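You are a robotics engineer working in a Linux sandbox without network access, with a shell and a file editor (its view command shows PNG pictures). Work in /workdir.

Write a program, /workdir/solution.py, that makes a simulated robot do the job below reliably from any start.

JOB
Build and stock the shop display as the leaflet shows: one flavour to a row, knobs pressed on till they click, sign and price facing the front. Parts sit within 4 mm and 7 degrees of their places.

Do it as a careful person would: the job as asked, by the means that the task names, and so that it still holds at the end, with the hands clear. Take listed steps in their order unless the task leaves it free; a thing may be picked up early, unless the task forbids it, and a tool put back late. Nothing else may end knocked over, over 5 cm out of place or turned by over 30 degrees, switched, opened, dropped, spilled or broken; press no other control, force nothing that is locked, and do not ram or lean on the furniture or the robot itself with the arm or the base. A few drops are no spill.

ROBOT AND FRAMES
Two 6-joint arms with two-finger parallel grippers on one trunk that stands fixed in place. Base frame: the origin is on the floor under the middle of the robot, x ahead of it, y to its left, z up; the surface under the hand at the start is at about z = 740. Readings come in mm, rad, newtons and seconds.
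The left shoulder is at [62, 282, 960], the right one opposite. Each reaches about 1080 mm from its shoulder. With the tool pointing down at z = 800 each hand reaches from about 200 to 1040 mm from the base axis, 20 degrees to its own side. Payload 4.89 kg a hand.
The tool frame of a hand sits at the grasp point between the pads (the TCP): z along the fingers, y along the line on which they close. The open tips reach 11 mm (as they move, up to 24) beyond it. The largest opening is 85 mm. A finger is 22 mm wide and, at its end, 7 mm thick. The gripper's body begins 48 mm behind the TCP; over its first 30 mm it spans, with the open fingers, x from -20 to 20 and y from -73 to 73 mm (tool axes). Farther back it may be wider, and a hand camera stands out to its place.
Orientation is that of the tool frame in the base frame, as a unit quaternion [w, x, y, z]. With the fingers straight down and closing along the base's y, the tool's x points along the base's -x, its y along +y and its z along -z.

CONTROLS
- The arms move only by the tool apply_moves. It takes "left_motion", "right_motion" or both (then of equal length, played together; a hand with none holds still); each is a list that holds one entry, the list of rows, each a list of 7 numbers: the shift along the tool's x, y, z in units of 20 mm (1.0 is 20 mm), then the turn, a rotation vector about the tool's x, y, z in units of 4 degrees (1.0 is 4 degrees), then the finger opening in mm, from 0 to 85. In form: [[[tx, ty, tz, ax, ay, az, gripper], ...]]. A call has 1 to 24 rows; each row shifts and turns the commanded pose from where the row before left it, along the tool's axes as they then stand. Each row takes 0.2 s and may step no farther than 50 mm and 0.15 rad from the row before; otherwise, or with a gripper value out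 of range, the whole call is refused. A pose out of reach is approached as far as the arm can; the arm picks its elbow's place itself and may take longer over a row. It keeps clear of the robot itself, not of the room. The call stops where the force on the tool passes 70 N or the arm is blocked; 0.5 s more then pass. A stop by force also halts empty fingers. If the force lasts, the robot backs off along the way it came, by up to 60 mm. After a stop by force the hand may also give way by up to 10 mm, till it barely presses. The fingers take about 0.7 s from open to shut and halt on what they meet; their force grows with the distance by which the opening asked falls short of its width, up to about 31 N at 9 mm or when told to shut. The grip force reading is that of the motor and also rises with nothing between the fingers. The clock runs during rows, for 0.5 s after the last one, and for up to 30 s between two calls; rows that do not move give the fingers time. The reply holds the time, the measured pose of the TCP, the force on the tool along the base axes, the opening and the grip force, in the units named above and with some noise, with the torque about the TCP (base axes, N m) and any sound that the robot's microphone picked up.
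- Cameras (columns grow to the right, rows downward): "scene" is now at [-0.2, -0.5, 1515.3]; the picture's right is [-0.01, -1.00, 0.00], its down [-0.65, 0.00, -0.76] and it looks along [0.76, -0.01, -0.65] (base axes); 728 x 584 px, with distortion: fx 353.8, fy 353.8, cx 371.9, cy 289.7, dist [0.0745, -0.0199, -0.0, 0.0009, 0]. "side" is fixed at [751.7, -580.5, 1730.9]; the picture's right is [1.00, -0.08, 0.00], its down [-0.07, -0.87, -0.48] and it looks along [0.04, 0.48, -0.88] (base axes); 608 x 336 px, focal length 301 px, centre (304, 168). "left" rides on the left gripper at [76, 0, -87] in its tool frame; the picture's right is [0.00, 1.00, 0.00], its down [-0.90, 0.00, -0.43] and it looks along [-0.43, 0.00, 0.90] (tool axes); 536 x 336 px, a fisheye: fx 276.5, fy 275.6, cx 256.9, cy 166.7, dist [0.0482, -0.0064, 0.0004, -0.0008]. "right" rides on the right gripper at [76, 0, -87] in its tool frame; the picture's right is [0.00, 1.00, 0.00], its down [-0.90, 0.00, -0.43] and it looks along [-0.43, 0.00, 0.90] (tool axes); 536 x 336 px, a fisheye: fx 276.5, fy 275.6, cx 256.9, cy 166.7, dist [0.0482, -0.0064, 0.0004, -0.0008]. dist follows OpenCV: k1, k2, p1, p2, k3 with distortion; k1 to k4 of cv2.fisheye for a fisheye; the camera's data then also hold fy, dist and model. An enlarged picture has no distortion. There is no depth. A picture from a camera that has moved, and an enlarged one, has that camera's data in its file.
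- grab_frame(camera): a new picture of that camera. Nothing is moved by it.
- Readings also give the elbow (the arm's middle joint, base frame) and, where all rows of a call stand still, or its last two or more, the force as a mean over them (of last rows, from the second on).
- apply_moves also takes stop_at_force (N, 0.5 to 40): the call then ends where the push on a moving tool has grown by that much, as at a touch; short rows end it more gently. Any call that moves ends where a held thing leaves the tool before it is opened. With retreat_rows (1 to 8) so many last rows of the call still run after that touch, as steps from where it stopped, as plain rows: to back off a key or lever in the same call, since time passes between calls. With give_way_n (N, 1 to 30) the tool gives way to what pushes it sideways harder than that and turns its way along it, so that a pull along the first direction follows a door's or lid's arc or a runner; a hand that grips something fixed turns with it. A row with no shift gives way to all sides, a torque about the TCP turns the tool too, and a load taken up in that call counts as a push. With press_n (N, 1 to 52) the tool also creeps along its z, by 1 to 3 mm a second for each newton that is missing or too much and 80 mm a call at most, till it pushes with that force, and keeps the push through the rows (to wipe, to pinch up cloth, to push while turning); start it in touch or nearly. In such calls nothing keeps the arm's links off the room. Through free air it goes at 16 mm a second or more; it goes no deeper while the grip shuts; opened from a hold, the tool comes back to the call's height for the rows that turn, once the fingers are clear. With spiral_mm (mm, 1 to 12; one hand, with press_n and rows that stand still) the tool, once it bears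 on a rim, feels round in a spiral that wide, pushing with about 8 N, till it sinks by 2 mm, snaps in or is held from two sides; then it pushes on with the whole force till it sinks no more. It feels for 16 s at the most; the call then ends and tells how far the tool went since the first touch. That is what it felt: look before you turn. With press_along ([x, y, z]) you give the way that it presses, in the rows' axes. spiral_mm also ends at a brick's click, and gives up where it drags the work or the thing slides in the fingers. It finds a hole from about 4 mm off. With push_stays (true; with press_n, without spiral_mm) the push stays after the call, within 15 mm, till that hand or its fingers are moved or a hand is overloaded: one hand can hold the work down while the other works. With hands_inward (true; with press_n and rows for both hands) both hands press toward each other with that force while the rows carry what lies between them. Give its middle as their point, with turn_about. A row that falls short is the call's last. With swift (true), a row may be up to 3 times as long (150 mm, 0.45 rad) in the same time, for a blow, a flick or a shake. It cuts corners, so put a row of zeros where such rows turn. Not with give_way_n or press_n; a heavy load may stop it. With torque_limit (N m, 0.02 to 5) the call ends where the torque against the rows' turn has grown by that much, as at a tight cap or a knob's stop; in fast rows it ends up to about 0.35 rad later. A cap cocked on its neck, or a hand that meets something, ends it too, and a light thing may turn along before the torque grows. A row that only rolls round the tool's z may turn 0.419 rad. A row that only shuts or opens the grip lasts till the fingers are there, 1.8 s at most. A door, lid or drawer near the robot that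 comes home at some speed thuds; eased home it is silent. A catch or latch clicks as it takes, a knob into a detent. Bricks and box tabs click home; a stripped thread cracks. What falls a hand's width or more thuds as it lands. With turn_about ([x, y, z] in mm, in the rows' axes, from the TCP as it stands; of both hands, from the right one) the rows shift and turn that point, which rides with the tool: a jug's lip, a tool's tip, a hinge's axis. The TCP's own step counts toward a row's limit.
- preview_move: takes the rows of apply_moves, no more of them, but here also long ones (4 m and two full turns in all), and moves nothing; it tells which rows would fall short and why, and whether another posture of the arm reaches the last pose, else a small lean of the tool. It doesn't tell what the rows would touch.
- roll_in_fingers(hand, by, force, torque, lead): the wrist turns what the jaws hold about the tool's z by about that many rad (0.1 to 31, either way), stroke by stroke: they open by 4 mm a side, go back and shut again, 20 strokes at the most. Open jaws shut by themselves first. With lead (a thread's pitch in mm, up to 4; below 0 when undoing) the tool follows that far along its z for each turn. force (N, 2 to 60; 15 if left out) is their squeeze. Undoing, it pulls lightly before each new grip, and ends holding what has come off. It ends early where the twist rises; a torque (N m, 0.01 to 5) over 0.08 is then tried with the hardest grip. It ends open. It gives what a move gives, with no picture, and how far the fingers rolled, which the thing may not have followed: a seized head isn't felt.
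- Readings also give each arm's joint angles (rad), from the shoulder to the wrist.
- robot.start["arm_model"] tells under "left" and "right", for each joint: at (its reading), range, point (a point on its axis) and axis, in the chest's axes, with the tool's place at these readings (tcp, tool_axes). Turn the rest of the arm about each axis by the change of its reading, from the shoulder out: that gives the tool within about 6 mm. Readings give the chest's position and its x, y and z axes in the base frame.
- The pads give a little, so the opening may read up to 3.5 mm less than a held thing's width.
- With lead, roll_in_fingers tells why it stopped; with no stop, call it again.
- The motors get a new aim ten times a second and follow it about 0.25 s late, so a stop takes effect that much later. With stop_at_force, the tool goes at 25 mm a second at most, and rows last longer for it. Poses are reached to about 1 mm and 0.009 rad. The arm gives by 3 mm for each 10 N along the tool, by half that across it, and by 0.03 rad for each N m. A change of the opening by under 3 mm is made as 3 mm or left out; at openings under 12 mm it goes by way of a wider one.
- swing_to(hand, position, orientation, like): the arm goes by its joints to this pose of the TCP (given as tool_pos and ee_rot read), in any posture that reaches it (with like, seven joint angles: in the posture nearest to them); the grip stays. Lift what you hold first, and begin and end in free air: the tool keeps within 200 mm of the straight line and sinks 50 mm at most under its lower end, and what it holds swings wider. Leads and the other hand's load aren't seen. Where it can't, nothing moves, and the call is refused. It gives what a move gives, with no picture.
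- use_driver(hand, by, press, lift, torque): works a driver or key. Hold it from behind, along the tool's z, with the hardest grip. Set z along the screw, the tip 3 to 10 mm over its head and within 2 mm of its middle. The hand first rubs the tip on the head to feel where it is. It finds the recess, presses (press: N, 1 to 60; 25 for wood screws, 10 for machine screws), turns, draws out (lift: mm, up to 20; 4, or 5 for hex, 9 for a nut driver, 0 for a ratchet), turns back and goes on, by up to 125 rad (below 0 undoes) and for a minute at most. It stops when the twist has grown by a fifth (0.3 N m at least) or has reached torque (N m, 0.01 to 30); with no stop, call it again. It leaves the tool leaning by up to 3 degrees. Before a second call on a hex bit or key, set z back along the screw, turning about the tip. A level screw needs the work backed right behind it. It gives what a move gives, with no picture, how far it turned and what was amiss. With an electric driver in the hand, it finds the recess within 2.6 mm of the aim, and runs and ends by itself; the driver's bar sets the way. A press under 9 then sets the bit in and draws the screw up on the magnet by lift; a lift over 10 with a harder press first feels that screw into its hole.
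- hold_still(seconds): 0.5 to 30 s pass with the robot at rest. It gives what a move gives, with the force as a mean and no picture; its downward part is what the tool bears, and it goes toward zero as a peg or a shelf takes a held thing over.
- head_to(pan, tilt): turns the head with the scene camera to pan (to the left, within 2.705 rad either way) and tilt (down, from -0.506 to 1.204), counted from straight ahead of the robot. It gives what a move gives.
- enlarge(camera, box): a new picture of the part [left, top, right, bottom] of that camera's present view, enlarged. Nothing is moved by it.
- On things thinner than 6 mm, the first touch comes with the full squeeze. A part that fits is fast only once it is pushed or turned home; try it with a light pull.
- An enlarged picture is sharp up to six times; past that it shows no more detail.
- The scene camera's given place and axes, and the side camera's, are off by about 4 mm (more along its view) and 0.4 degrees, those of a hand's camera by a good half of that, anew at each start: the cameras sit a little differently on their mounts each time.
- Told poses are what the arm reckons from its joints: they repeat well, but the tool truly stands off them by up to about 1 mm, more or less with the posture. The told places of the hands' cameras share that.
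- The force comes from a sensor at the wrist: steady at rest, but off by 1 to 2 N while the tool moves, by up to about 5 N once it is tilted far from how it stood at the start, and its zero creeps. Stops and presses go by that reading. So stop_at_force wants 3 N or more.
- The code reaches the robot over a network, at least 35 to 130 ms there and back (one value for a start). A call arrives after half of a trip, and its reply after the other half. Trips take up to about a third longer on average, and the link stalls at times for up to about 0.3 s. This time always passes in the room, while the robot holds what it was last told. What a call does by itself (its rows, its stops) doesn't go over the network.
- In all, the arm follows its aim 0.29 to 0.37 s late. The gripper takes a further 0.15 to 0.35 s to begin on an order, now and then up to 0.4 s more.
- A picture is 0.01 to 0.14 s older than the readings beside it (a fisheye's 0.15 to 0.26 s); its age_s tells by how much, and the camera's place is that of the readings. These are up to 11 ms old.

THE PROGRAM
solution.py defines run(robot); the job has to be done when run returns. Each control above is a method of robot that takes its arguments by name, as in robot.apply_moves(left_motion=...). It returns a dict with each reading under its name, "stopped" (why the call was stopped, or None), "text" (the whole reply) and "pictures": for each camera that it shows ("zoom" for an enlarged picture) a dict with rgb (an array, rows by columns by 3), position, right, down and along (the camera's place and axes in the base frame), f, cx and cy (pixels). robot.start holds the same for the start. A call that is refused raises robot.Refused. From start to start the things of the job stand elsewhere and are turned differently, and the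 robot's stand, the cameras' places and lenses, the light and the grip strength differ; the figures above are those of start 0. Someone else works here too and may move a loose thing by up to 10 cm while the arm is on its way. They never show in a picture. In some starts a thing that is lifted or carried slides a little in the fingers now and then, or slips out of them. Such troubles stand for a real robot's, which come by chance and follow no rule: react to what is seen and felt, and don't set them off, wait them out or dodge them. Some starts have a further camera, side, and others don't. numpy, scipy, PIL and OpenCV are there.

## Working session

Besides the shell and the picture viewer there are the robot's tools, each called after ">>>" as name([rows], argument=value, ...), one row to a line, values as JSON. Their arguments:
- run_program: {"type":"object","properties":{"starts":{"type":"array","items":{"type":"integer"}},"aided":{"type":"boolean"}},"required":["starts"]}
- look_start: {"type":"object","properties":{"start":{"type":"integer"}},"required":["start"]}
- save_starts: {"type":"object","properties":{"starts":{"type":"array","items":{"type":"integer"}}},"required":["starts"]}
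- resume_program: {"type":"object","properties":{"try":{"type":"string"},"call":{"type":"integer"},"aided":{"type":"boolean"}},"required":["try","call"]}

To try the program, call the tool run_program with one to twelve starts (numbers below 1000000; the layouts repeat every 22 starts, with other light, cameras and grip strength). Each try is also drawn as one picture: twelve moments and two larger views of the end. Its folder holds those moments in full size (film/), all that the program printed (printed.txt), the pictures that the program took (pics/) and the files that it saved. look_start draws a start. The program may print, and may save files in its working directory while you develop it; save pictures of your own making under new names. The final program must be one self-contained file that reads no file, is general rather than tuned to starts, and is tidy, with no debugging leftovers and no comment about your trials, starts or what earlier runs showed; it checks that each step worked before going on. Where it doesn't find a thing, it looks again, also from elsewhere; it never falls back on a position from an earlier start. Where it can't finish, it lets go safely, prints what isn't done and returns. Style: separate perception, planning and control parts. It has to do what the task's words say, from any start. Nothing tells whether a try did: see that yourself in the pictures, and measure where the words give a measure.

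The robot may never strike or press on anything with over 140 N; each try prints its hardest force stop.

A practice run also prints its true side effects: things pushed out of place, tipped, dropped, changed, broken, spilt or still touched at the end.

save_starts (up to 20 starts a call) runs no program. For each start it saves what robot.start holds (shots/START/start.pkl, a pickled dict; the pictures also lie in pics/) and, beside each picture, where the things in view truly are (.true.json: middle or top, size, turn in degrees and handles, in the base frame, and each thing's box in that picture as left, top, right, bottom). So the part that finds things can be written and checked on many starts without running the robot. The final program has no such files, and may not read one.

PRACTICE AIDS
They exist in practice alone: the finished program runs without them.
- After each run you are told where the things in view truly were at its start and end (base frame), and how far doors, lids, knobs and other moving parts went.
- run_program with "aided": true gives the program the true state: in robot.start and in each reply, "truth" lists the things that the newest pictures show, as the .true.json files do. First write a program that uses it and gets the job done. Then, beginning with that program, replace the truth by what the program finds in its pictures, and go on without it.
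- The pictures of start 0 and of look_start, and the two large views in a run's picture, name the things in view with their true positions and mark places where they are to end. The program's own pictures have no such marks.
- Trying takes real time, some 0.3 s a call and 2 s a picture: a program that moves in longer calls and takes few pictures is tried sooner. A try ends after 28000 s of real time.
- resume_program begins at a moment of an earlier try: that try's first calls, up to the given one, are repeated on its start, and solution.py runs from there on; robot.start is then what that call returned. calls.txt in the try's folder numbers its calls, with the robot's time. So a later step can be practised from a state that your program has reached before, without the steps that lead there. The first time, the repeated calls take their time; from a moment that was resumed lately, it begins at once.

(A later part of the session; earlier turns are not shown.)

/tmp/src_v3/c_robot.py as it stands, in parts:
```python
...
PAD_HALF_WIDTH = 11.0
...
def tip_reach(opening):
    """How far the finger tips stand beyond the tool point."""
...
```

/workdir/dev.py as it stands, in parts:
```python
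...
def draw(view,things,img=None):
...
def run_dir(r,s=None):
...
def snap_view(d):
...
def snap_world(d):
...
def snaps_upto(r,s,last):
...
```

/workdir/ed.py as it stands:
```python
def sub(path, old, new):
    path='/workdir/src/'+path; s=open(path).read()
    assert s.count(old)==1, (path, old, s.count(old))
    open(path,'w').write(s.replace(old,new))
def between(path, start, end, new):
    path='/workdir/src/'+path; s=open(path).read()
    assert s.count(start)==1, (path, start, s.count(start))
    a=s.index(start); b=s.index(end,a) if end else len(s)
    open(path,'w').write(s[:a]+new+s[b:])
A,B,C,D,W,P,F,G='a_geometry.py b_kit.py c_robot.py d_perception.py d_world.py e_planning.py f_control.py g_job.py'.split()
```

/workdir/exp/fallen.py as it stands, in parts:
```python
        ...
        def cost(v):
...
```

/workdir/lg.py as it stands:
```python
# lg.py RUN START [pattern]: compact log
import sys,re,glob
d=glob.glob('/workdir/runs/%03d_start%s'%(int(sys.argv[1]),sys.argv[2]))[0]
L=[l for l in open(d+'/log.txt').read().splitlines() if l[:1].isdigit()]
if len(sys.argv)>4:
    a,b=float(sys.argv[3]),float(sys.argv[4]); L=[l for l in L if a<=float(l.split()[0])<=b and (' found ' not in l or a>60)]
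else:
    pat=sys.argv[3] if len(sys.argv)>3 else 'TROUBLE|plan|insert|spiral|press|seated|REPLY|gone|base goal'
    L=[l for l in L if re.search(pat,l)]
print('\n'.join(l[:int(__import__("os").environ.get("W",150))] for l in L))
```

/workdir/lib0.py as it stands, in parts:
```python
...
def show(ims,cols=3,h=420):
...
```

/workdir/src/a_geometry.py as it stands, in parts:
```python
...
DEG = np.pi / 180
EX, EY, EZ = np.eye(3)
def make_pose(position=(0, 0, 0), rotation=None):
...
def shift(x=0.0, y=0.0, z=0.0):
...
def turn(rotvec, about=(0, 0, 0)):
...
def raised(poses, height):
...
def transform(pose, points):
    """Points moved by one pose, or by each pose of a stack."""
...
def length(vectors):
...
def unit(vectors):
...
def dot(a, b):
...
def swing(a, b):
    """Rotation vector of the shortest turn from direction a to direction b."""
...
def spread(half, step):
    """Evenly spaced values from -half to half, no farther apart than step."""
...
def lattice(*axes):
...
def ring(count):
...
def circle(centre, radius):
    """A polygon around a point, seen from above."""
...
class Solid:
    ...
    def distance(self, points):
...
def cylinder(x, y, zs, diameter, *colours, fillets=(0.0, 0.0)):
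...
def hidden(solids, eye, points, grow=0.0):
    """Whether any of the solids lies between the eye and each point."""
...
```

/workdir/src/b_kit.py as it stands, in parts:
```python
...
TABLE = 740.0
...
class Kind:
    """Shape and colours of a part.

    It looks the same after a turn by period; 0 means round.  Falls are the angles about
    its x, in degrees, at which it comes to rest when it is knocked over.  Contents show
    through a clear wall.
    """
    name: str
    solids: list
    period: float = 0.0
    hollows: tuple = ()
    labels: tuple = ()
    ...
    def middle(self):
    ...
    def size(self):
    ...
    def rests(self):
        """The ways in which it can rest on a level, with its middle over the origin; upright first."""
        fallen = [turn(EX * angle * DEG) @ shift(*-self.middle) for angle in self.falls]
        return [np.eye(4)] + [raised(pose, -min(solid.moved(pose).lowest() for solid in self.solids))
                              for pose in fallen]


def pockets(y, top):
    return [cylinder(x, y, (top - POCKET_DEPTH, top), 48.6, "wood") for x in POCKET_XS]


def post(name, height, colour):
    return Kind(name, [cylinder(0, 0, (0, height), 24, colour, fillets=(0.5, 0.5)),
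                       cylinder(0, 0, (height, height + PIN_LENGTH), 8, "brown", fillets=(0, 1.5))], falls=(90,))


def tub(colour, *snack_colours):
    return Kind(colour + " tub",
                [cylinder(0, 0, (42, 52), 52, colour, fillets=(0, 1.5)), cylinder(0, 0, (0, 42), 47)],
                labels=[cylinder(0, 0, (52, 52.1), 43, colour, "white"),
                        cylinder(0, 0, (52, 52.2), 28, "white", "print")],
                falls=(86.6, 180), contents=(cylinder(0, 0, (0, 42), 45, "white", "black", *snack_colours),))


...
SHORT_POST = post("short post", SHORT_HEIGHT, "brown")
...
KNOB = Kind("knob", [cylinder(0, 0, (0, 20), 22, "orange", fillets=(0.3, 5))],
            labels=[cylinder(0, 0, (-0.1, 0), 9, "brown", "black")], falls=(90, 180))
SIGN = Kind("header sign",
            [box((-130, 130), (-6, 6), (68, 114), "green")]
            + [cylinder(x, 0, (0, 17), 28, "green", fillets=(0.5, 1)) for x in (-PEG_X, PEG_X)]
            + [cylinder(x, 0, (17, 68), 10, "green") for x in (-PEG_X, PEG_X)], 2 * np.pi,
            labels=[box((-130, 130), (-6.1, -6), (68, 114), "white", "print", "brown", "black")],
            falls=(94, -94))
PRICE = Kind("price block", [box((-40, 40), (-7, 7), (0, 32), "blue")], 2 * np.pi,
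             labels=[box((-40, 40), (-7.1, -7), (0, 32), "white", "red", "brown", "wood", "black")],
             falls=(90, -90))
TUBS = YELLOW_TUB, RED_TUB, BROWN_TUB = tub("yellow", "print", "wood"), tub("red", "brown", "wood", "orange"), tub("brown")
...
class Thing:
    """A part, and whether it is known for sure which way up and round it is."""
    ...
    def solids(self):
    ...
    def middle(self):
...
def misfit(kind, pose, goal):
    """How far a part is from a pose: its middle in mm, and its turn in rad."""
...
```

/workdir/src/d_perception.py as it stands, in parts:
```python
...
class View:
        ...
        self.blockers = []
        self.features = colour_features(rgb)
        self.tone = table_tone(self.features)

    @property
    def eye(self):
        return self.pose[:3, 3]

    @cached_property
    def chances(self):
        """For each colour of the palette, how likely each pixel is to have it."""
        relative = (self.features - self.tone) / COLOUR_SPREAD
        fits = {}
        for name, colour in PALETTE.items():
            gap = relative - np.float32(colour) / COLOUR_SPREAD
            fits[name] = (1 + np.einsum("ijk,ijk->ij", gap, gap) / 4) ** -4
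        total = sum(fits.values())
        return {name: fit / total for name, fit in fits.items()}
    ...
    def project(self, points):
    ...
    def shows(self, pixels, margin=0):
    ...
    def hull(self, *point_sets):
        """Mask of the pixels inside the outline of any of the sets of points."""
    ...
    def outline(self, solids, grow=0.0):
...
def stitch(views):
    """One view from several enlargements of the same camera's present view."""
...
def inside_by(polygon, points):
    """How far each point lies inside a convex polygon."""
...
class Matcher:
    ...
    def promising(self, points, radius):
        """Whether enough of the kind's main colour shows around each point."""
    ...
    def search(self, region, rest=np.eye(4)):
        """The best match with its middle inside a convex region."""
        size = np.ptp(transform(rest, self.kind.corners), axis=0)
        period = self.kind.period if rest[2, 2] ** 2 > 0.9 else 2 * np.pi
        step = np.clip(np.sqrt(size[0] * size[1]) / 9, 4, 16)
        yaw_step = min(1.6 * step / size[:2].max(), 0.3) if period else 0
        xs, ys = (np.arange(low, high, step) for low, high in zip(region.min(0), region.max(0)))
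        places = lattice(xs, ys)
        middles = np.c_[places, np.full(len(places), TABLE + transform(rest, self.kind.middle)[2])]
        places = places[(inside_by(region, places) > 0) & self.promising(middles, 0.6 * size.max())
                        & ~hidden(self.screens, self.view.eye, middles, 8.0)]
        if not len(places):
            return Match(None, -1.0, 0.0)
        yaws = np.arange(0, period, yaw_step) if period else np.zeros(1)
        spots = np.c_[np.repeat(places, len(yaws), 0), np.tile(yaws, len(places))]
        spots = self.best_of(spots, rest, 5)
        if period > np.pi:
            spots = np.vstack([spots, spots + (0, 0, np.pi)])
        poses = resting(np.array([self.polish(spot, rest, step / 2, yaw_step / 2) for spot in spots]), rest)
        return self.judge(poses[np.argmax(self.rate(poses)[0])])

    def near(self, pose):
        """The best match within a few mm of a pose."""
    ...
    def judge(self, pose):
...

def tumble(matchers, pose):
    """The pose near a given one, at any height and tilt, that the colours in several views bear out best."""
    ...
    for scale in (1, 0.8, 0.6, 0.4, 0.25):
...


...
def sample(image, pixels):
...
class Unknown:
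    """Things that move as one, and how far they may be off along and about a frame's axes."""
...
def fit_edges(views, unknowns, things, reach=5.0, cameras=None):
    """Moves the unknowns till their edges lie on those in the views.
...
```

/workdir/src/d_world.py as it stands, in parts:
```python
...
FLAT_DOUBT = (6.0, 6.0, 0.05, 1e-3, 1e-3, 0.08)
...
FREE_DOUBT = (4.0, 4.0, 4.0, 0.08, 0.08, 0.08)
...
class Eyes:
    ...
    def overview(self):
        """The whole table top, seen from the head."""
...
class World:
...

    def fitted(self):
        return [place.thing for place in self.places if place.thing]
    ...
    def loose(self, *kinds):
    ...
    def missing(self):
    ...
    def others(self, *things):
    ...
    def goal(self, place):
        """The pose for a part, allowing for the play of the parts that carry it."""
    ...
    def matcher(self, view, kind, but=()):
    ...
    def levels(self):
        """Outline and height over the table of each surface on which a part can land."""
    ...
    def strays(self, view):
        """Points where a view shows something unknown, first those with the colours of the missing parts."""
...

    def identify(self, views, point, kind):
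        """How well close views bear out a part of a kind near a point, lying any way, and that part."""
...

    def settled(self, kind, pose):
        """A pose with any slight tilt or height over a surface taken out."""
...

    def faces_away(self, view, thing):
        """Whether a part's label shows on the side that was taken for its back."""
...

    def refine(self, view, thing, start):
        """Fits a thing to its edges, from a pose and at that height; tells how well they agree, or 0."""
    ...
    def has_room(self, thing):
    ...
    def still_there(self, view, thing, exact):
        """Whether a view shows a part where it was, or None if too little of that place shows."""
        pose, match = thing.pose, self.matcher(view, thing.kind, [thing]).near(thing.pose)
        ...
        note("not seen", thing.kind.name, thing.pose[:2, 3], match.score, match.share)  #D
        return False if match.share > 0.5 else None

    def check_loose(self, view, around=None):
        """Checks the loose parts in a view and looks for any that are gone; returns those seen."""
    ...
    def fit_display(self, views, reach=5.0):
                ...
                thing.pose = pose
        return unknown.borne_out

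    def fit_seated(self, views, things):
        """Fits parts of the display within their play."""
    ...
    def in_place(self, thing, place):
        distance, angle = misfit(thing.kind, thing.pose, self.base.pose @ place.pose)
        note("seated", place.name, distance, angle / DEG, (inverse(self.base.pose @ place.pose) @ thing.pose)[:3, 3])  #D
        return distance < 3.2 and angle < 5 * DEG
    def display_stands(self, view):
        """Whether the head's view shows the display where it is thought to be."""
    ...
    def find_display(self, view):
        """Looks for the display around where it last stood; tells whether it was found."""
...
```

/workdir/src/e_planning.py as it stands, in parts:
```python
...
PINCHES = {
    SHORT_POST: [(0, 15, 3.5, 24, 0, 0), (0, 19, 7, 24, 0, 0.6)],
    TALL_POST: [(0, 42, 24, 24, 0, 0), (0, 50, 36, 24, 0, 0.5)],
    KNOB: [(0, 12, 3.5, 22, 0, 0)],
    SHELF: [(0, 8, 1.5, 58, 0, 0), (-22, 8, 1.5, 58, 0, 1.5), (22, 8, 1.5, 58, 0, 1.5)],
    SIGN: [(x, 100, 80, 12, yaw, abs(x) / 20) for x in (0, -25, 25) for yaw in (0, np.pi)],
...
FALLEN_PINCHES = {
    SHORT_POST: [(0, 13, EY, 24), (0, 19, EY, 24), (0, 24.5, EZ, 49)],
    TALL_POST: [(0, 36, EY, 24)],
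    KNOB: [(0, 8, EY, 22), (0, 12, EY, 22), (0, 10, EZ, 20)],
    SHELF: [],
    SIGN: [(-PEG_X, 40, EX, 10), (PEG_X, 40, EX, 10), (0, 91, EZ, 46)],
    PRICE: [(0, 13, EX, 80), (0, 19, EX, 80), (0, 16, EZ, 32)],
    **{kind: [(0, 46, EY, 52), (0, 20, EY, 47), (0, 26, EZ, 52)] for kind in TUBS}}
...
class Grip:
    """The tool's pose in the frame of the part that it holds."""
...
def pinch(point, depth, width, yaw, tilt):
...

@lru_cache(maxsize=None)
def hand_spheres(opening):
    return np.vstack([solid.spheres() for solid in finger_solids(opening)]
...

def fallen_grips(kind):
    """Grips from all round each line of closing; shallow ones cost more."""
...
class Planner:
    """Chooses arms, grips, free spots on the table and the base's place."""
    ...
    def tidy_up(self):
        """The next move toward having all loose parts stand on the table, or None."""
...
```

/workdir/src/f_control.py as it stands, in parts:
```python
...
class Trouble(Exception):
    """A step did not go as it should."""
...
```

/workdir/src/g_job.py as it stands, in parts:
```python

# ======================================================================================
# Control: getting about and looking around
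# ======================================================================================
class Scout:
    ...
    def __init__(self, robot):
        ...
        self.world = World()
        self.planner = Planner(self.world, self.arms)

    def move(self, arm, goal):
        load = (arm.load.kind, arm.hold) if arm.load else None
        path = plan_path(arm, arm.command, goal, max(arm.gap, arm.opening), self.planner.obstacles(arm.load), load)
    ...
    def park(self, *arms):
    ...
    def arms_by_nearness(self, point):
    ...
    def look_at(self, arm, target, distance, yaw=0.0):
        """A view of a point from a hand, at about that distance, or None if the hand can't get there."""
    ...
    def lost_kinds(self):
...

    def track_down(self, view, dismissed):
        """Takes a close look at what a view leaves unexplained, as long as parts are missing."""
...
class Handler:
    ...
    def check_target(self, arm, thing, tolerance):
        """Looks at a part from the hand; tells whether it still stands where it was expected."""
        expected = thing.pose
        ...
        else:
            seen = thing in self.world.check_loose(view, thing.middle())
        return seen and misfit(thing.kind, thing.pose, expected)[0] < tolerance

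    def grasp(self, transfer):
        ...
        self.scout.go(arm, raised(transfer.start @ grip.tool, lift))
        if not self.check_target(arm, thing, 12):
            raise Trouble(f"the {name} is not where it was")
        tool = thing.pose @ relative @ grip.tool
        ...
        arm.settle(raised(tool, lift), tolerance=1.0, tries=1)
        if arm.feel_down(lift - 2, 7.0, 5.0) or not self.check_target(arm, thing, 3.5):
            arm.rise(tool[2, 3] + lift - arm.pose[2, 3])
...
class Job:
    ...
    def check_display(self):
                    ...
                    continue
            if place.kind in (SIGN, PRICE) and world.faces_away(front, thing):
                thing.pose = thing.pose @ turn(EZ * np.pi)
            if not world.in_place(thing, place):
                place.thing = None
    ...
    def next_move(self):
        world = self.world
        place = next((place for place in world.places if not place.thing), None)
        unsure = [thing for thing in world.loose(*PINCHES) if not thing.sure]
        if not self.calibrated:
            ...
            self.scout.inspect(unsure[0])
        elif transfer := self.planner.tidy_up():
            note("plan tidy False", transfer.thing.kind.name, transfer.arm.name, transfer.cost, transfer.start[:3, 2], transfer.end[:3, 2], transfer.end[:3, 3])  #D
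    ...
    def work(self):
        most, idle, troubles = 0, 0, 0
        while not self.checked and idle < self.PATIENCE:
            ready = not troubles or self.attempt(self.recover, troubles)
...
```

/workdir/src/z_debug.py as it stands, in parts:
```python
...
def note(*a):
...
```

View /workdir/pics/m.png

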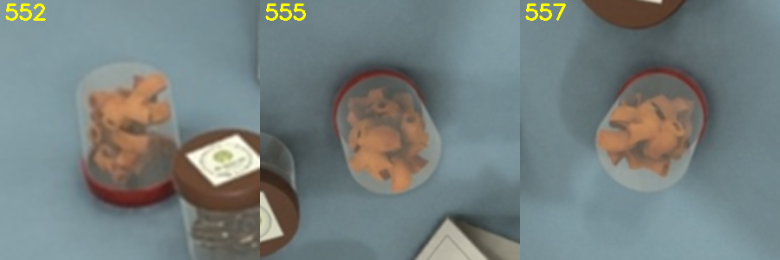

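```bash
cd /workdir && cat > exp/dbg1.py <<'E'
from dev import *
S=snaps_upto(21,2,560)
V=[snap_view(S[n]) for n in (555,557)]; W=snap_world(S[555])
p=np.array((1006.9,209.8,754))
ms=[W.matcher(v,RED_TUB) for v in V]
for rest in RED_TUB.rests:
    for m in ms:
        x=m.search(circle(p,58),rest); 
        print(rest[2,2].round(2),None if x.pose is None else (transform(x.pose,RED_TUB.middle).round(1),[(float(round(q.judge(x.pose).score,2)),float(round(q.judge(x.pose).share,2))) for q in ms]))
v=V[0]; m=v.hull(transform(shift(997,205,740),RED_TUB.corners))
print({k:float(round(c[m].mean(),2)) for k,c in v.chances.items()})
E
python3 exp/dbg1.py
```

```text
1.0 None
1.0 None
0.06 None
0.06 None
-1.0 None
-1.0 None
{'table': 0.12999999523162842, 'white': 0.23999999463558197, 'print': 0.009999999776482582, 'wood': 0.23999999463558197, 'yellow': 0.0, 'orange': 0.0, 'red': 0.009999999776482582, 'brown': 0.27000001072883606, 'green': 0.0, 'blue': 0.0, 'black': 0.10000000149011612}
```

```bash
cd /workdir && python3 ev.py 21 4 0 70 | cut -c1-2600; echo; grep -n "yellow tub" runs/021_start4/log.txt | grep -v lies | head -12
```

```text
id price block up 0.99 [622 112 757]; 88 tidy price 1.0>1.0; 242 >left tall post; 279 >right tall post; 293 DROP tall post [869 -382 852]; id tall post up 1.00 [868 -381 781]; 320 >right tall post; 354 >left short post; 385 aside header sign; 416 >right short post; 458 >middle shelf; 479 DROP shelf [745 -10 855]; id None [741 -146 794]; id None [1086 -208 754]; id None [736 148 754]; id yellow tub up 1.00 [637 361 766]; id None [1114 -189 754]; id None [634 -29 770]; id None [1032 -190 806]; id None [1208 188 754]; id None [834 411 802]; 704 >middle shelf; 836 !middle shelf doesn't go in; id None [742 -148 794]; id None [1088 -207 754]; id None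 [737 146 754]; id yellow tub up 1.00 [637 361 766]; id None [776 132 762]; id None [1114 -187 754]; id None [634 -31 770]; id None [1032 -190 806]; id None [1204 186 754]; id None [827 423 802]; 1088 >middle shelf; 1113 DROP shelf [746 -13 855]; id None [798 -159 754]; id None [791 126 770]; id None [1086 -207 754]; id None [742 156 754]; id None [753 -154 766]; id yellow tub up 1.00 [637 361 766]; id None [1114 -188 754]; id None [734 -173 754]; id None [634 -29 770]; id None [1032 -189 806]; id None [1207 187 754]; 1366 !no shelf is to be found; id None [798 -159 754]; id None [792 125 770]; id None [1086 -208 754]; id None [741 155 754]; id None [753 -154 766]; id yellow tub up 1.00 [637 361 766]; id None [1115 -187 754]; id None [734 -172 754]; id None [634 -29 770]; id None [1032 -190 806]; id None [1205 188 754]; 1611 !no shelf is to be found; id None [798 -159 754]; id None [791 126 770]; id None [1086 -208 754]; id None [741 155 754]; id None [752 -153 766]; id yellow tub up 1.00 [637 361 766]; id None [1114 -187 754]; id None [735 -172 754]; id None [634 -28 770]; id None [1032 -190 806]; id None [831 417 802]

9:7 found yellow tub [649.3 366.7 740.0] 0.89 1.00
10:7 found yellow tub [866.2 437.8 740.0] 0.82 1.00
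11:7 found yellow tub [938.4 231.3 740.0] 0.82 1.00
35:49 found yellow tub [639.8 362.3 740.0] 0.86 1.00
36:49 found yellow tub [851.3 430.6 740.0] 0.83 1.00
37:49 found yellow tub [919.6 226.9 740.0] 0.83 1.00
263:582 not seen yellow tub [638.4 362.0] 0.04 1.00
276:591 identified yellow tub up 1.00 [637.8 361.5 766.0]
278:601 not seen yellow tub [853.8 433.1] 0.00 0.00
396:952 not seen yellow tub [637.8 361.5] 0.01 1.00
409:961 identified yellow tub up 1.00 [637.6 361.5 766.0]
414:984 not seen yellow tub [853.9 430.7] 0.00 0.00
```

```bash
cd /workdir && cat > exp/pricelabel.py <<'E'
from dev import *
ims=[]
for r,s in ((18,'0'),(18,'1'),(18,'3'),(18,'100'),(18,'101'),(21,'8')):
    S=snaps_upto(r,s,3000); best=None
    for n,d in S.items():
        for name,p in d['things']:
            if name=='price block':
                eye=d['pose'][:3,3]; c=transform(p,(0,-7,16)); f=dot(unit(eye-c),-p[:3,1]); q=f*f*d['f']/length(eye-c)
                loc=(c-eye)@d['pose'][:3,:3]; px=loc[:2]*d['f']/max(loc[2],1)+d['c']
                if f>0.3 and loc[2]>0 and np.all(px>70) and np.all(px<470) and d['held'] is None and n>40 and (best is None or q>best[0]): best=(q,n,p)
    if best:
        v=snap_view(S[best[1]]); g=lattice(np.linspace(34,-2,144),np.linspace(-42,42,336)); P=transform(best[2],np.c_[g[:,1],np.full(len(g),-7),g[:,0]])
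        ims.append(sample(v.rgb,v.project(P).reshape(144,336,2)))
show(ims,3,150)
E
python3 exp/pricelabel.py
```

```text
(no output)
```

View /workdir/pics/m.png

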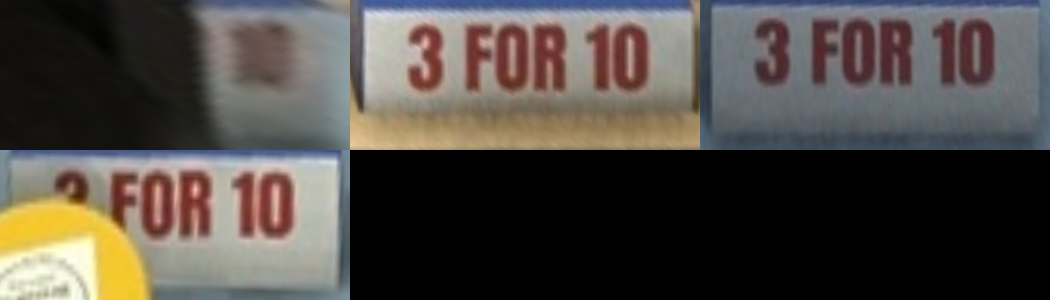

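```bash
cd /workdir && W=120 python3 lg.py 21 4 479 600 | grep -v '  lies' | head -24; cat > exp/dbg1.py <<'E'
from dev import *
S=snaps_upto(21,4,330)
ns=[n for n in S if S[n]['camera']=='scene' and n>200][:3]; print(ns)
V=[snap_view(S[n]) for n in ns]; w=stitch(V); w.blockers=V[0].blockers; W=snap_world(S[ns[0]])
im=draw(w,[t for t in W.things]); show([im],1,520)
E
python3 exp/dbg1.py
```

```text
479 INJECTED shelf [745.9, -10.5, 855.6]
484 REPLY injected: the held thing left the tool {}
484 TROUBLE the shelf slipped in the fingers
495 pic 242 scene
495 pic 243 scene
495 pic 244 scene
503 pic 247 right
508 pic 249 right
508 identified None [741.9 -146.6 794.0]
513 pic 251 right
516 pic 253 right
520 pic 255 right
528 pic 258 right
528 identified None [1086.3 -208.4 754.0]
540 pic 262 left
550 pic 265 right
550 not seen red tub [973.6 345.3] 0.00 0.00
550 not seen brown tub [874.3 309.0] 0.00 0.00
560 pic 268 left
565 pic 270 left
565 identified None [736.4 148.0 754.0]
574 pic 273 right
582 pic 276 left
582 not seen yellow tub [638.4 362.0] 0.04 1.00
[203, 242, 243]
```

View /workdir/pics/m.png

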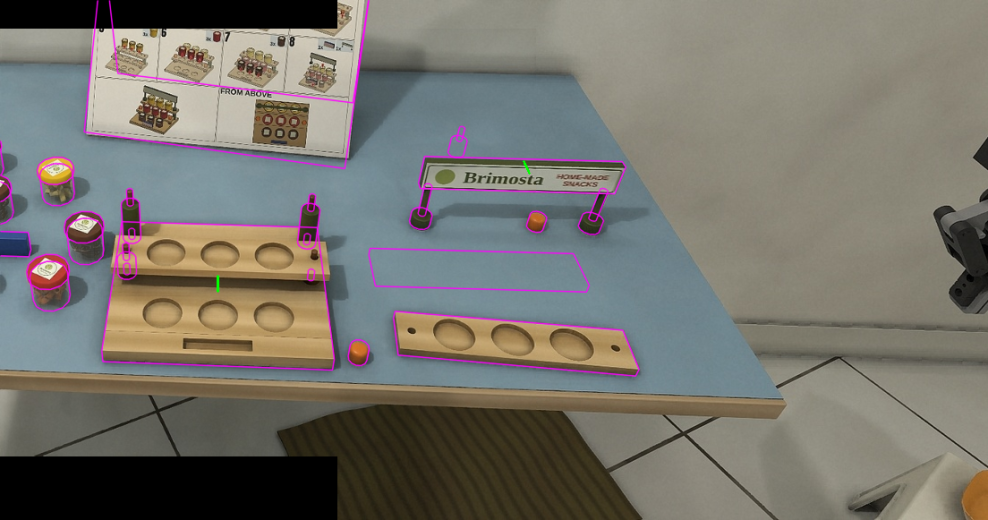

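```bash
cd /workdir && H=380 C=3 python3 sv.py 21 4 276 258 265
```

```text
(no output)
```

View /workdir/pics/m.png

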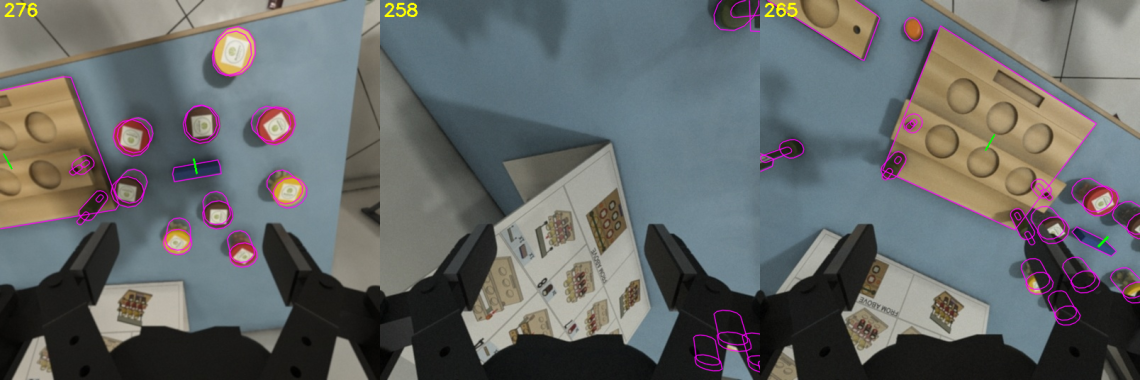

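```bash
cd /workdir && rm -rf /tmp/src_v4 && cp -r src /tmp/src_v4 && cat > /tmp/e1.py <<'E'
from ed import *
# ---- kit
between(B,'    It looks the same after a turn by period','    @cached_property\n    def corners','''    It looks the same after a turn by period; 0 means round.  Falls are the turns, in degrees,
    in which it comes to rest when it is knocked over.  Half a turn about one of its flips leaves
    its outline much the same.  Contents show through a clear wall.  A mark holds points on a dark
    patch, points on a plain one beside it, and the way that they face.
    """
    name: str
    solids: list
    period: float = 0.0
    hollows: tuple = ()
    labels: tuple = ()
    falls: tuple = ()
    flips: tuple = ()
    contents: tuple = ()
    mark: tuple = ()

''')
sub(B,'fallen = [turn(EX * angle * DEG) @ shift(*-self.middle) for angle in self.falls]','fallen = [turn(fall * DEG) @ shift(*-self.middle) for fall in self.falls]')
sub(B,'''                              for pose in fallen]
''','''                              for pose in fallen]

    def twins(self, pose):
        """A pose and those that could be mistaken for it."""
        return [pose] + [pose @ turn(axis * np.pi, self.middle) for axis in self.flips]
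''')
sub(B,'fillets=(0, 1.5))], falls=(90,))','fillets=(0, 1.5))], falls=(90 * EX,))')
sub(B,'falls=(86.6, 180), contents','falls=(86.6 * EX, 180 * EX),\n                contents')
sub(B,'''            labels=[cylinder(0, 0, (-0.1, 0), 9, "brown", "black")], falls=(90, 180))''','''            falls=(90 * EX, 180 * EX), flips=(EX,), mark=(2.2 * ring(12), 7.5 * ring(12), -EZ))''')
sub(B,'falls=(94, -94))','falls=(94 * EX, -94 * EX), flips=(EZ,))')
sub(B,'             falls=(90, -90))','''             falls=(90 * EX, -90 * EX, 90 * EY, -90 * EY, 180 * EX), flips=(EX, EY, EZ),
             mark=(lattice(spread(27, 2), [-7], range(15, 28, 2)), lattice(spread(27, 2), [-7], range(4, 11, 2)), -EY))''')
# ---- perception
sub(D,'''        places = places[(inside_by(region, places) > 0) & self.promising(middles, 0.6 * size.max())
                        & ~hidden(self.screens, self.view.eye, middles, 8.0)]
''','''        worthwhile = self.promising(middles, 0.6 * size.max()) | bool(self.kind.contents and rest[2, 2] < -0.5)
        places = places[(inside_by(region, places) > 0) & worthwhile & ~hidden(self.screens, self.view.eye, middles, 8.0)]
''')
sub(D,'''def tumble(matchers, pose):''','''def mark_shows(views, kind, pose):
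    """Up to 1 where the views show a kind's dark mark where a pose has it, down to -1 where they don't."""
    total = 0.0
    for view in views if kind.mark else ():
        dark, plain = (transform(pose, points) for points in kind.mark[:2])
        facing = dot(pose[:3, :3] @ kind.mark[2], unit(view.eye - dark.mean(0)))
        darker, plainer = (sample(view.smooth, view.project(points)[None])[..., 1].mean() + 4 for points in (dark, plain))
        total += np.clip(4 * facing - 1, 0, 1) * np.clip(10 * np.log(plainer / darker) - 1, -1, 1)
    return total / len(views)


def appearance(matchers, pose):
    """How well the colours in several views bear out a pose, from -1 to 1; one half where nothing of it shows."""
    matches = [matcher.judge(pose) for matcher in matchers]
    return (sum(match.score for match in matches) + 0.1) / (sum(match.share for match in matches) + 0.2)


def tumble(matchers, pose):''')
# ---- world
sub(W,'''    def fitted(self):''','''    def next_place(self):
        return next((place for place in self.places if not place.thing), None)

    def fitted(self):''')
between(W,'    def identify(self, views, point, kind):','    def settled(','''    def resting_poses(self, matchers, point):
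        """The likeliest poses for a part near a point: lying on a surface, or in the place that is next."""
        kind, place = matchers[0].kind, self.next_place()
        region = circle(point, 45 + kind.size.max() / 4)
        heights = {round(height) for outline, height in self.levels() if inside_by(outline, point) > -40}
        matches = [matcher.search(region, raised(rest, height))
                   for height, rest, matcher in itertools.product(heights, kind.rests, matchers)]
        poses = sorted((match.pose for match in matches if match.good), key=lambda pose: -appearance(matchers, pose))
        if place and place.kind is kind and length((point - self.goal(place)[:3, 3])[:2]) < 50 + kind.size.max() / 2:
            return poses[:4] + [raised(self.goal(place), height) for height in (0, place.depth / 2, place.depth)]
        return poses[:5]

    def identify(self, views, point, kind):
        """How well close views bear out a part of a kind near a point, lying any way, and that part."""
        matchers, best = [self.matcher(view, kind) for view in views], (1.15, None)
        for start in self.resting_poses(matchers, point):
            for pose, doubt, handicap in ((start, FLAT_DOUBT, 0.0), (start, FREE_DOUBT, 0.06),
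                                          (tumble(matchers, start), FREE_DOUBT, 0.06)):
                thing = Thing(kind, pose)
                for number in range(1 + len(kind.flips)):
                    thing = Thing(kind, kind.twins(thing.pose if number == 0 else pose)[number])
                    unknown = Unknown([thing], make_pose(thing.middle()), doubt)
                    fit_edges(views, [unknown], self.things, 4.0)
                    pose = thing.pose if number == 0 else pose
                    looks = appearance(matchers, thing.pose)
                    merit = unknown.agreement + looks + self.likelihood(views, thing) - handicap
                    note("  lies", kind.name, thing.middle(), thing.pose[2, 2], unknown.agreement, unknown.count, looks, mark_shows(views, kind, thing.pose), merit)  #D
                    if unknown.borne_out and looks > 0.4 and merit > best[0] and self.has_room(thing):
                        best = (merit, Thing(kind, self.settled(kind, thing.pose)))
        return best

    @staticmethod
    def likelihood(views, thing):
        """What speaks for the way up that a part is thought to be: its mark, and that few parts land on their heads."""
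        return 0.4 * mark_shows(views, thing.kind, thing.pose) + 0.03 * thing.upright - 0.1 * (thing.pose[2, 2] < -0.5)

''')
between(W,'    def faces_away(','    def refine(','''    def check_side(self, view, thing):
        """Corrects which way up and round a part is, going by its label."""
        matcher = self.matcher(view, thing.kind, [thing])
        merits = [matcher.near(pose).score + self.likelihood([view], Thing(thing.kind, pose)) + 0.2 * (number == 0)
                  for number, pose in enumerate(thing.kind.twins(thing.pose))]
        note("side", thing.kind.name, np.array(merits) * 10)  #D
        thing.pose = thing.kind.twins(thing.pose)[np.argmax(merits)]

''')
sub(W,'''        return False if match.share > 0.5 else None
''','''        body = view.outline(thing.solids()[:1]) & ~view.outline(view.blockers, 3.0)
        gone = match.score < -0.3 or view.chances["table"][body].sum() > 0.25 * body.sum()
        return False if match.share > 0.5 and gone else None
''')
sub(W,'''or None if too little of that place shows."""''','''or None if it doesn't tell."""''')
sub(G,'''            if place.kind in (SIGN, PRICE) and world.faces_away(front, thing):
                thing.pose = thing.pose @ turn(EZ * np.pi)
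''','''            if place.kind in (SIGN, PRICE):
                world.check_side(front, thing)
''')
E
python3 /tmp/e1.py
```

```text
(no output)
```

```bash
cd /workdir && cat > /tmp/e2.py <<'E'
from ed import *
between(W,'    def identify(self, views, point, kind):','    @staticmethod','''    def try_pose(self, views, matchers, thing, doubt):
        """Fits a thing from the pose that it is given; tells how well the views then bear it out, or 0."""
        unknown = Unknown([thing], make_pose(thing.middle()), doubt)
        fit_edges(views, [unknown], self.things, 4.0)
        looks = appearance(matchers, thing.pose)
        note("  lies", thing.kind.name, thing.middle(), thing.pose[2, 2], unknown.agreement, unknown.count, looks, mark_shows(views, thing.kind, thing.pose))  #D
        if not unknown.borne_out or looks < 0.4 or not self.has_room(thing):
            return 0.0
        return unknown.agreement + looks + self.likelihood(views, thing)

    def identify(self, views, point, kind):
        """How well close views bear out a part of a kind near a point, lying any way, and that part or None."""
        matchers, best = [self.matcher(view, kind) for view in views], (1.15, None)
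        for start in self.resting_poses(matchers, point):
            for guess, doubt, handicap in ((start, FLAT_DOUBT, 0.0), (tumble(matchers, start), FREE_DOUBT, 0.06)):
                for pose in kind.twins(guess):
                    thing = Thing(kind, pose)
                    merit = self.try_pose(views, matchers, thing, doubt) - handicap
                    if merit > best[0]:
                        best = (merit, Thing(kind, self.settled(kind, thing.pose)))
        return best

''')
# ---- planning
sub(P,'''    SHORT_POST: [(0, 15, 3.5, 24, 0, 0), (0, 19, 7, 24, 0, 0.6)],''','''    SHORT_POST: [(0, 15, 3.5, 24, 0, 0), (0, 19, 7, 24, 0, 0.6), (0, 20, 11, 24, 0, 2)],''')
sub(P,'''    KNOB: [(0, 12, 3.5, 22, 0, 0)],''','''    KNOB: [(0, 12, 3.5, 22, 0, 0), (0, 15, 9.5, 22, 0, 3)],''')
sub(P,'''    PRICE: [(0, 13, EX, 80), (0, 19, EX, 80), (0, 16, EZ, 32)],''','''    PRICE: [(0, 13, EX, 80), (0, 19, EX, 80), (0, 16, EZ, 32), (-30, 16, EY, 14), (0, 16, EY, 14), (30, 16, EY, 14)],''')
between(P,'def fallen_grips(kind):','@lru_cache(maxsize=None)\ndef grips_of','''def contact_area(kind, grip):
    """How many square mm of a pad, the lesser of the two, lie on a part in a grip."""
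    faces = [lattice(spread(PAD_HALF_WIDTH - 0.5, 1), [side * grip.width / 2], tip_reach(grip.width) - np.arange(0.5, 37))
             for side in (-1, 1)]
    return min(np.any([solid.distance(transform(grip.tool, face)) < 0.3 for solid in kind.solids], 0).sum()
               for face in faces)


def fallen_grips(kind):
    """Grips from all round each line of closing; the less of the pads they use, the more they cost."""
    grips = []
    for x, height, axis, width in FALLEN_PINCHES[kind]:
        frame = shift(x, 0, height) @ turn(swing(EY, axis))
        tilts = np.arange(0, 360, 15) if kind.period or axis is not EZ else [0]
        yaws = (0, np.pi) if kind.period or axis is EZ else [0]
        for tilt, yaw, depth in itertools.product(tilts, yaws, (10, 3.5) if kind in TUBS else (8, 4.5, 1.5)):
            grip = Grip(frame @ pinch((0, 0, 0), depth, width, yaw, tilt * DEG), width)
            if (area := contact_area(kind, grip)) > 35:
                grips.append(replace(grip, cost=120 / area))
    return grips


''')
# ---- scout
sub(G,'''        self.planner = Planner(self.world, self.arms)
''','''        self.planner = Planner(self.world, self.arms)
        self.dismissed = []  # points that looked odd from afar but held no part
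        self.vain_surveys = 0
''')
between(G,'    def track_down(self, view, dismissed):','# ======================================================================================\n# Control: handling','''    def track_down(self, view):
        """Takes a close look at what a view leaves unexplained, as long as parts are missing."""
        for _ in range(4):
            points = [point for point in self.world.strays(view)
                      if all(length((point - other)[:2]) > 25 for other in self.dismissed)] if self.lost_kinds() else []
            if not points:
                return
            self.world.upset = True
            if not self.identify(points[0], self.lost_kinds()):
                self.dismissed.append(points[0])

    def survey(self):
        """Looks over the table from the head and, as long as parts are missing, from the hands."""
        world = self.world
        self.park(*self.arms)
        view = self.eyes.overview()
        if not world.display_stands(view) and not world.find_display(view):
            raise Trouble("the display is not to be seen")
        world.check_loose(view)
        self.track_down(view)
        place = world.next_place()
        if world.upset and place and place.kind in self.lost_kinds():
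            self.identify(transform(world.goal(place), place.kind.middle), [place.kind])
        middle = world.table.mean(0)
        for (x, yaw), y in itertools.product(((100, 0), (-170, 0), (160, 70), (-60, -70)), (0, -330, 330)):
            target = np.r_[middle + (x, y), TABLE]
            if world.missing() and (view := self.look_at(self.arms_by_nearness(target)[0], target, 380, yaw * DEG)):
                world.check_loose(view)
                self.track_down(view)
        if self.lost_kinds():
            self.dismissed, self.vain_surveys = [], self.vain_surveys + 1
        else:
            world.upset, self.vain_surveys = False, 0


''')
sub(G,'''        """Looks at a part from the hand; tells whether it still stands where it was expected."""''','''        """Whether a look from the hand shows a part where it was expected, or None if it doesn't tell."""''')
sub(G,'''            seen = thing in self.world.check_loose(view, thing.middle())
        return seen and''','''            seen = thing in self.world.check_loose(view, thing.middle()) or (thing in self.world.things and None)
        return seen and''')
sub(G,'''        if not self.check_target(arm, thing, 12):
            raise''','''        if self.check_target(arm, thing, 12) is False:
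            raise''')
sub(G,'''or not self.check_target(arm, thing, 3.5):''','''or self.check_target(arm, thing, 3.5) is False:''')
sub(G,'''        return seen and misfit(thing.kind, thing.pose, expected)[0] < tolerance''','''        return seen and bool(misfit(thing.kind, thing.pose, expected)[0] < tolerance)''')
sub(W,'''        return unknown.borne_out

    def fit_seated''','''        return bool(unknown.borne_out)

    def fit_seated''')
sub(G,'''        place = next((place for place in world.places if not place.thing), None)
''','''        place = world.next_place()
''')
sub(G,'''        while not self.checked and idle < self.PATIENCE:''','''        while not self.checked and idle < self.PATIENCE and self.scout.vain_surveys < 4:''')
E
python3 /tmp/e2.py; cat exp/fallen.py exp/fallsim.py
```

```text
from dev import *
import dev
np.set_printoptions(precision=1,suppress=True)
if os.environ.get('V'): dev.note=lambda *a: print('   ',*[round(x,2) if isinstance(x,float) else x for x in a])
ims=[]
for s in sys.argv[1:]:
    S=snaps_upto(19,s,3000); sc=[n for n in S if S[n]['camera']=='scene']
    T=pickle.load(open(run_dir(19,s)+'/truth.pkl','rb'))[-1][1]
    over=stitch([snap_view(S[n]) for n in sc[-3:]]); over.blockers=snap_view(S[sc[-1]]).blockers
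    hands=[snap_view(S[n]) for n in S if sc[-4]<n<sc[-3]]
    W=snap_world(S[sc[-1]]); W.things=[t for t in W.things if t.kind in (BASE,LEAFLET,SHELF)]; W.held=None; W.upset=True
    def around(p):
        def cost(v):
            px=v.project(p); 
            if not v.shows(px,45) or v.outline(v.blockers,20)[int(px[1]),int(px[0])]: return 1e4
            return length(v.eye-p)
        a=sorted(hands,key=cost); b=[v for v in a[1:] if cost(v)<1e4 and angle_between(v.eye-p,a[0].eye-p)>.3]
        return [a[0]]+b[:1]
    def ident(p,kinds):
        t0=time.time(); vs=around(p); m,t=max((W.identify(vs,p,k) for k in kinds),key=lambda o:o[0])
        if t:
            W.things.append(t); e=min(((length(t.middle()-q['centre']),q['tilt']) for q in T if NAMES.get(q['name']) is t.kind),default=(0,0))
            print(' ',p,len(vs),t.kind.name,'merit %.2f tilt %.0f'%(m,np.degrees(np.arccos(np.clip(t.pose[2,2],-1,1)))),'err %.1f truetilt %d  %.1fs'%(*e,time.time()-t0))
        else: print(' ',p,len(vs),'nothing',[k.name for k in kinds] if len(kinds)<2 else '')
        return t
    for t in W.find_missing(over):
        W.things.remove(t); 
        if t.kind in TUBS and 0: W.things.append(t); continue
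        ident(t.middle(),[t.kind])
    print('strays'); done=[]
    while W.missing():
        P=[p for p in W.strays(over) if all(length(p-q)>25 for q in done)]
        if not P: break
        if not ident(P[0],W.missing()): done.append(P[0])
    print(s,'missing',[k.name for k in W.missing()])
    ims.append(draw(over,[t for t in W.things if t.kind not in(LEAFLET,BASE,SHELF)])[130:560])
show(ims,1,430)
from exp.plansim import *
import collections
rng=np.random.default_rng(int(os.environ.get('SEED',0))); st=load(0); arms=[Kinematics(n,st) for n in('left','right')]
def setup(s,kind):
    W=world_of(s); P=Planner(W,arms); g=P.base_goal()
    for t in P.in_the_way(g):
        P.reserved=[BASE.solids[0].moved(p) for p in P.base_track(g)]
        x=P.set_aside(t); P.reserved=[]
        if x: t.pose=x.end
    W.base.pose=g
    places=[p for p in W.places if p.kind is kind]; target=places[rng.integers(len(places))]
    for p in W.places:
        if p is target: break
        t=min(W.loose(p.kind),key=lambda t:length(t.middle()-g[:3,3])); t.pose=W.goal(p); p.thing=t
    t=min(W.loose(kind),key=lambda t:length(t.middle()-g[:3,3])); return W,P,t,target
def drop(W,t,target,rest):
    a,b=t.middle()[:2],W.goal(target)[:2,3]
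    for _ in range(300):
        xy=a+(b-a)*rng.uniform()+rng.normal(size=2)*50
        h=max([h for r,h in W.levels() if inside_by(r,xy)>8],default=None)
        if h is None: continue
        t.pose=raised(resting(np.r_[xy,rng.uniform(0,7)][None],rest)[0],h)
        if part_gaps(t.kind,t.pose[None],solids_of(W.others(t)))[0]>-1.5: return h
for name in sys.argv[1].split(','):
    kind=[k for k in KIT if k.name.startswith(name)][0]
    for r,rest in enumerate(kind.rests):
        if r==0: continue
        res=[]; t0=time.time()
        for i in range(int(sys.argv[2])):
            s=int(rng.integers(11)); W,P,t,target=setup(s,kind); h=drop(W,t,target,rest); p0=t.pose; steps=''
            while W.astray() and len(steps)<6:
                x=P.tidy_up()
                if not x: break
                steps+='b' if x.thing is not t else 'u' if x.end[2,2]>.8 else 'l'; x.thing.pose=x.end; P.moved_aside.append(x.thing)
            res.append(steps if not W.astray() else 'FAIL(%s s%d %s %s h%d)'%(steps,s,transform(inverse(W.base.pose)@p0,kind.middle)[:2].round(),(inverse(W.base.pose)@p0)[:2,2].round(1),h))
        print(kind.name,kind.falls[r-1],'%.0fs'%(time.time()-t0),' '.join(res),flush=True)
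```

```bash
cd /workdir && cat > /tmp/e3.py <<'E'
from ed import *
sub(G,'''        elif transfer := self.planner.tidy_up():''','''        elif landed := [thing for thing in world.loose(place.kind) if thing.kind is not KNOB and world.in_place(thing, place)]:
            place.thing = landed[0]
        elif transfer := self.planner.tidy_up():''')
sub(W,'''        note("seated", place.name''','''        if distance < 30: note("seated", place.name''')
E
python3 /tmp/e3.py; sed -i 's/kind.falls\[r-1\]/kind.falls[r-1].astype(int)/' exp/fallsim.py
cat > exp/reid.py <<'E'
# reid.py RUN START [tmax]: repeat each identification of a try with the present code
from dev import *
import dev,re
np.set_printoptions(precision=0,suppress=True)
if os.environ.get('V'): dev.note=lambda *a: print('   ',*[round(float(x),2) if isinstance(x,float) else x for x in a])
r,s=int(sys.argv[1]),sys.argv[2]; tmax=float(sys.argv[3]) if len(sys.argv)>3 else 1e9; tmin=float(sys.argv[4]) if len(sys.argv)>4 else 0
ev=[]; pics=[]
for l in open(run_dir(r,s)+'/log.txt'):
    if m:=re.match(r'(\d+) pic (\d+) (left|right)',l): pics.append(int(m[2]))
    if (m:=re.match(r'(\d+) identified (.*?)( up \S+)? \[(.*)\]',l)) and tmin<=float(m[1])<=tmax: ev.append((m[1],pics[-2:],m[2],m[3],np.array(m[4].split(),float)))
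S=snaps_upto(r,s,ev[-1][1][-1]); seen=[]; same=0; T0=time.time()
for t,ns,name,up,p in ev:
    if any(n==name and u==up and length(p-q)<12 for n,u,q in seen): continue
    seen.append((name,up,p)); V=[snap_view(S[n]) for n in ns]; W=snap_world(S[ns[-1]])
    near=[x for x in W.loose(*PINCHES) if length(x.middle()-p)<25 and (name=='None' or x.kind.name==name)]
    W.things=W.others(*near[:1]); kinds=[near[0].kind] if near else [k for k in W.missing() if k in PINCHES]
    if not kinds: continue
    m,x=max((W.identify(V,p,k) for k in kinds),key=lambda o:o[0])
    if (x is None and name=='None') or (x and x.kind.name==name and abs(x.pose[2,2]-float(up[4:]))<.1 and length(x.middle()-p)<4): same+=1; continue
    print(t,ns,'was',name,up,p,'now',x and (x.kind.name,float(x.pose[2,2].round(2)),x.middle(),float(round(m,2))),flush=True)
print('same',same,'of',len(seen),'%.0fs'%(time.time()-T0))
E
(python3 exp/reid.py 21 8 > /tmp/o8 2>&1; python3 exp/reid.py 21 6 2000 > /tmp/o6 2>&1) & (python3 exp/reid.py 21 2 1400 > /tmp/o2 2>&1; python3 exp/reid.py 21 4 1400 > /tmp/o4 2>&1); wait; tail -n 20 /tmp/o8 /tmp/o6 /tmp/o2 /tmp/o4
```

```text
==> /tmp/o8 <==
203 [83, 85] was knob  up -0.17 [ 686. -134.  751.] now ('knob', 0.04, array([ 687., -135.,  751.]), 1.77)
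430 [185, 187] was knob  up 1.00 [ 674. -104.  754.] now ('knob', -1.0, array([ 674., -104.,  750.]), 1.8)
same 9 of 12 19s

==> /tmp/o6 <==
189 [76, 78] was None None [774. 245. 754.] now ('price block', -0.0, array([752., 242., 780.]), 1.47)
201 [80, 82] was None None [821. 262. 754.] now ('price block', -0.01, array([752., 242., 781.]), 1.58)
259 [102, 104] was None None [761. 267. 754.] now ('price block', -0.0, array([752., 242., 780.]), 1.7)
288 [112, 114] was None None [760. 222. 754.] now ('price block', 0.0, array([752., 242., 780.]), 1.67)
702 [300, 302] was None None [752. 293. 756.] now ('price block', 0.0, array([752., 242., 780.]), 1.48)
887 [371, 373] was None None [749. 258. 754.] now ('price block', 0.0, array([752., 242., 780.]), 1.63)
1521 [611, 613] was None None [761. 280. 756.] now ('price block', 0.0, array([752., 242., 780.]), 1.61)
same 7 of 14 27s

==> /tmp/o2 <==
67 [22, 24] was price block  up 1.00 [ 678. -134.  760.] now ('price block', 1.0, array([ 678., -134.,  756.]), 1.79)
1090 [555, 557] was None None [1007.  210.  754.] now ('red tub', -1.0, array([997., 207., 766.]), 1.33)
1328 [650, 653] was None None [1003.  185.  754.] now ('red tub', -1.0, array([997., 207., 766.]), 1.29)
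same 14 of 17 21s

==> /tmp/o4 <==
1143 [507, 509] was None None [ 799. -159.  754.] now ('shelf', 1.0, array([746., -15., 815.]), 1.52)
1158 [512, 514] was None None [791. 126. 770.] now ('shelf', 1.0, array([745., -15., 815.]), 1.52)
1234 [538, 540] was None None [ 753. -154.  766.] now ('shelf', 1.0, array([746., -15., 815.]), 1.45)
1315 [568, 570] was None None [ 735. -173.  754.] now ('shelf', 1.0, array([746., -15., 815.]), 1.38)
same 13 of 17 14s
```

```bash
cd /workdir && V=1 python3 exp/reid.py 21 4 510 500 | head -30; V=1 python3 exp/reid.py 21 8 160 150 | sort | uniq | head -30
```

```text
      lies shelf [747. -12. 792.] 1.0 0.99 496 0.66 0.0
      lies shelf [747. -12. 791.] 1.0 0.99 495 0.66 0.0
      lies shelf [745. -14. 804.] 1.0 0.35 509 0.45 0.0
      lies shelf [747. -12. 791.] 1.0 0.99 495 0.66 0.0
      lies shelf [747.  -8. 815.] 1.0 0.41 530 0.42 0.0
      lies shelf [747. -12. 792.] 1.0 0.99 495 0.66 0.0
same 1 of 1 1s
      lies knob [ 817. -323.  751.] -0.0 0.76 254 0.91 0.0
      lies knob [ 817. -324.  749.] -0.05 0.84 256 0.9 0.0
      lies knob [ 817. -324.  749.] -1.0 0.7 269 0.95 -1.0
      lies knob [ 817. -324.  749.] -1.0 0.7 272 0.95 -1.0
      lies knob [ 817. -324.  749.] -1.0 0.73 272 0.95 -1.0
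      lies knob [ 817. -324.  750.] -1.0 0.64 276 0.95 -1.0
      lies knob [ 817. -324.  750.] -1.0 0.65 276 0.95 -1.0
      lies knob [ 817. -324.  750.] 1.0 0.64 211 0.95 0.0
      lies knob [ 817. -324.  750.] 1.0 0.65 211 0.95 0.0
      lies knob [ 817. -324.  750.] 1.0 0.67 211 0.95 0.0
      lies knob [ 817. -324.  751.] 0.99 0.66 210 0.94 0.0
      lies knob [ 817. -324.  752.] 0.99 0.7 210 0.94 0.0
      lies knob [ 817. -324.  752.] 0.99 0.71 211 0.94 0.0
      lies knob [ 817. -325.  751.] -0.0 0.76 254 0.9 0.0
      lies knob [ 818. -323.  747.] -0.98 0.68 231 0.94 -1.0
      lies knob [ 818. -323.  750.] -0.01 0.8 252 0.9 0.0
      lies knob [ 818. -324.  751.] 0.98 0.7 186 0.93 0.0
same 1 of 1 2s
```

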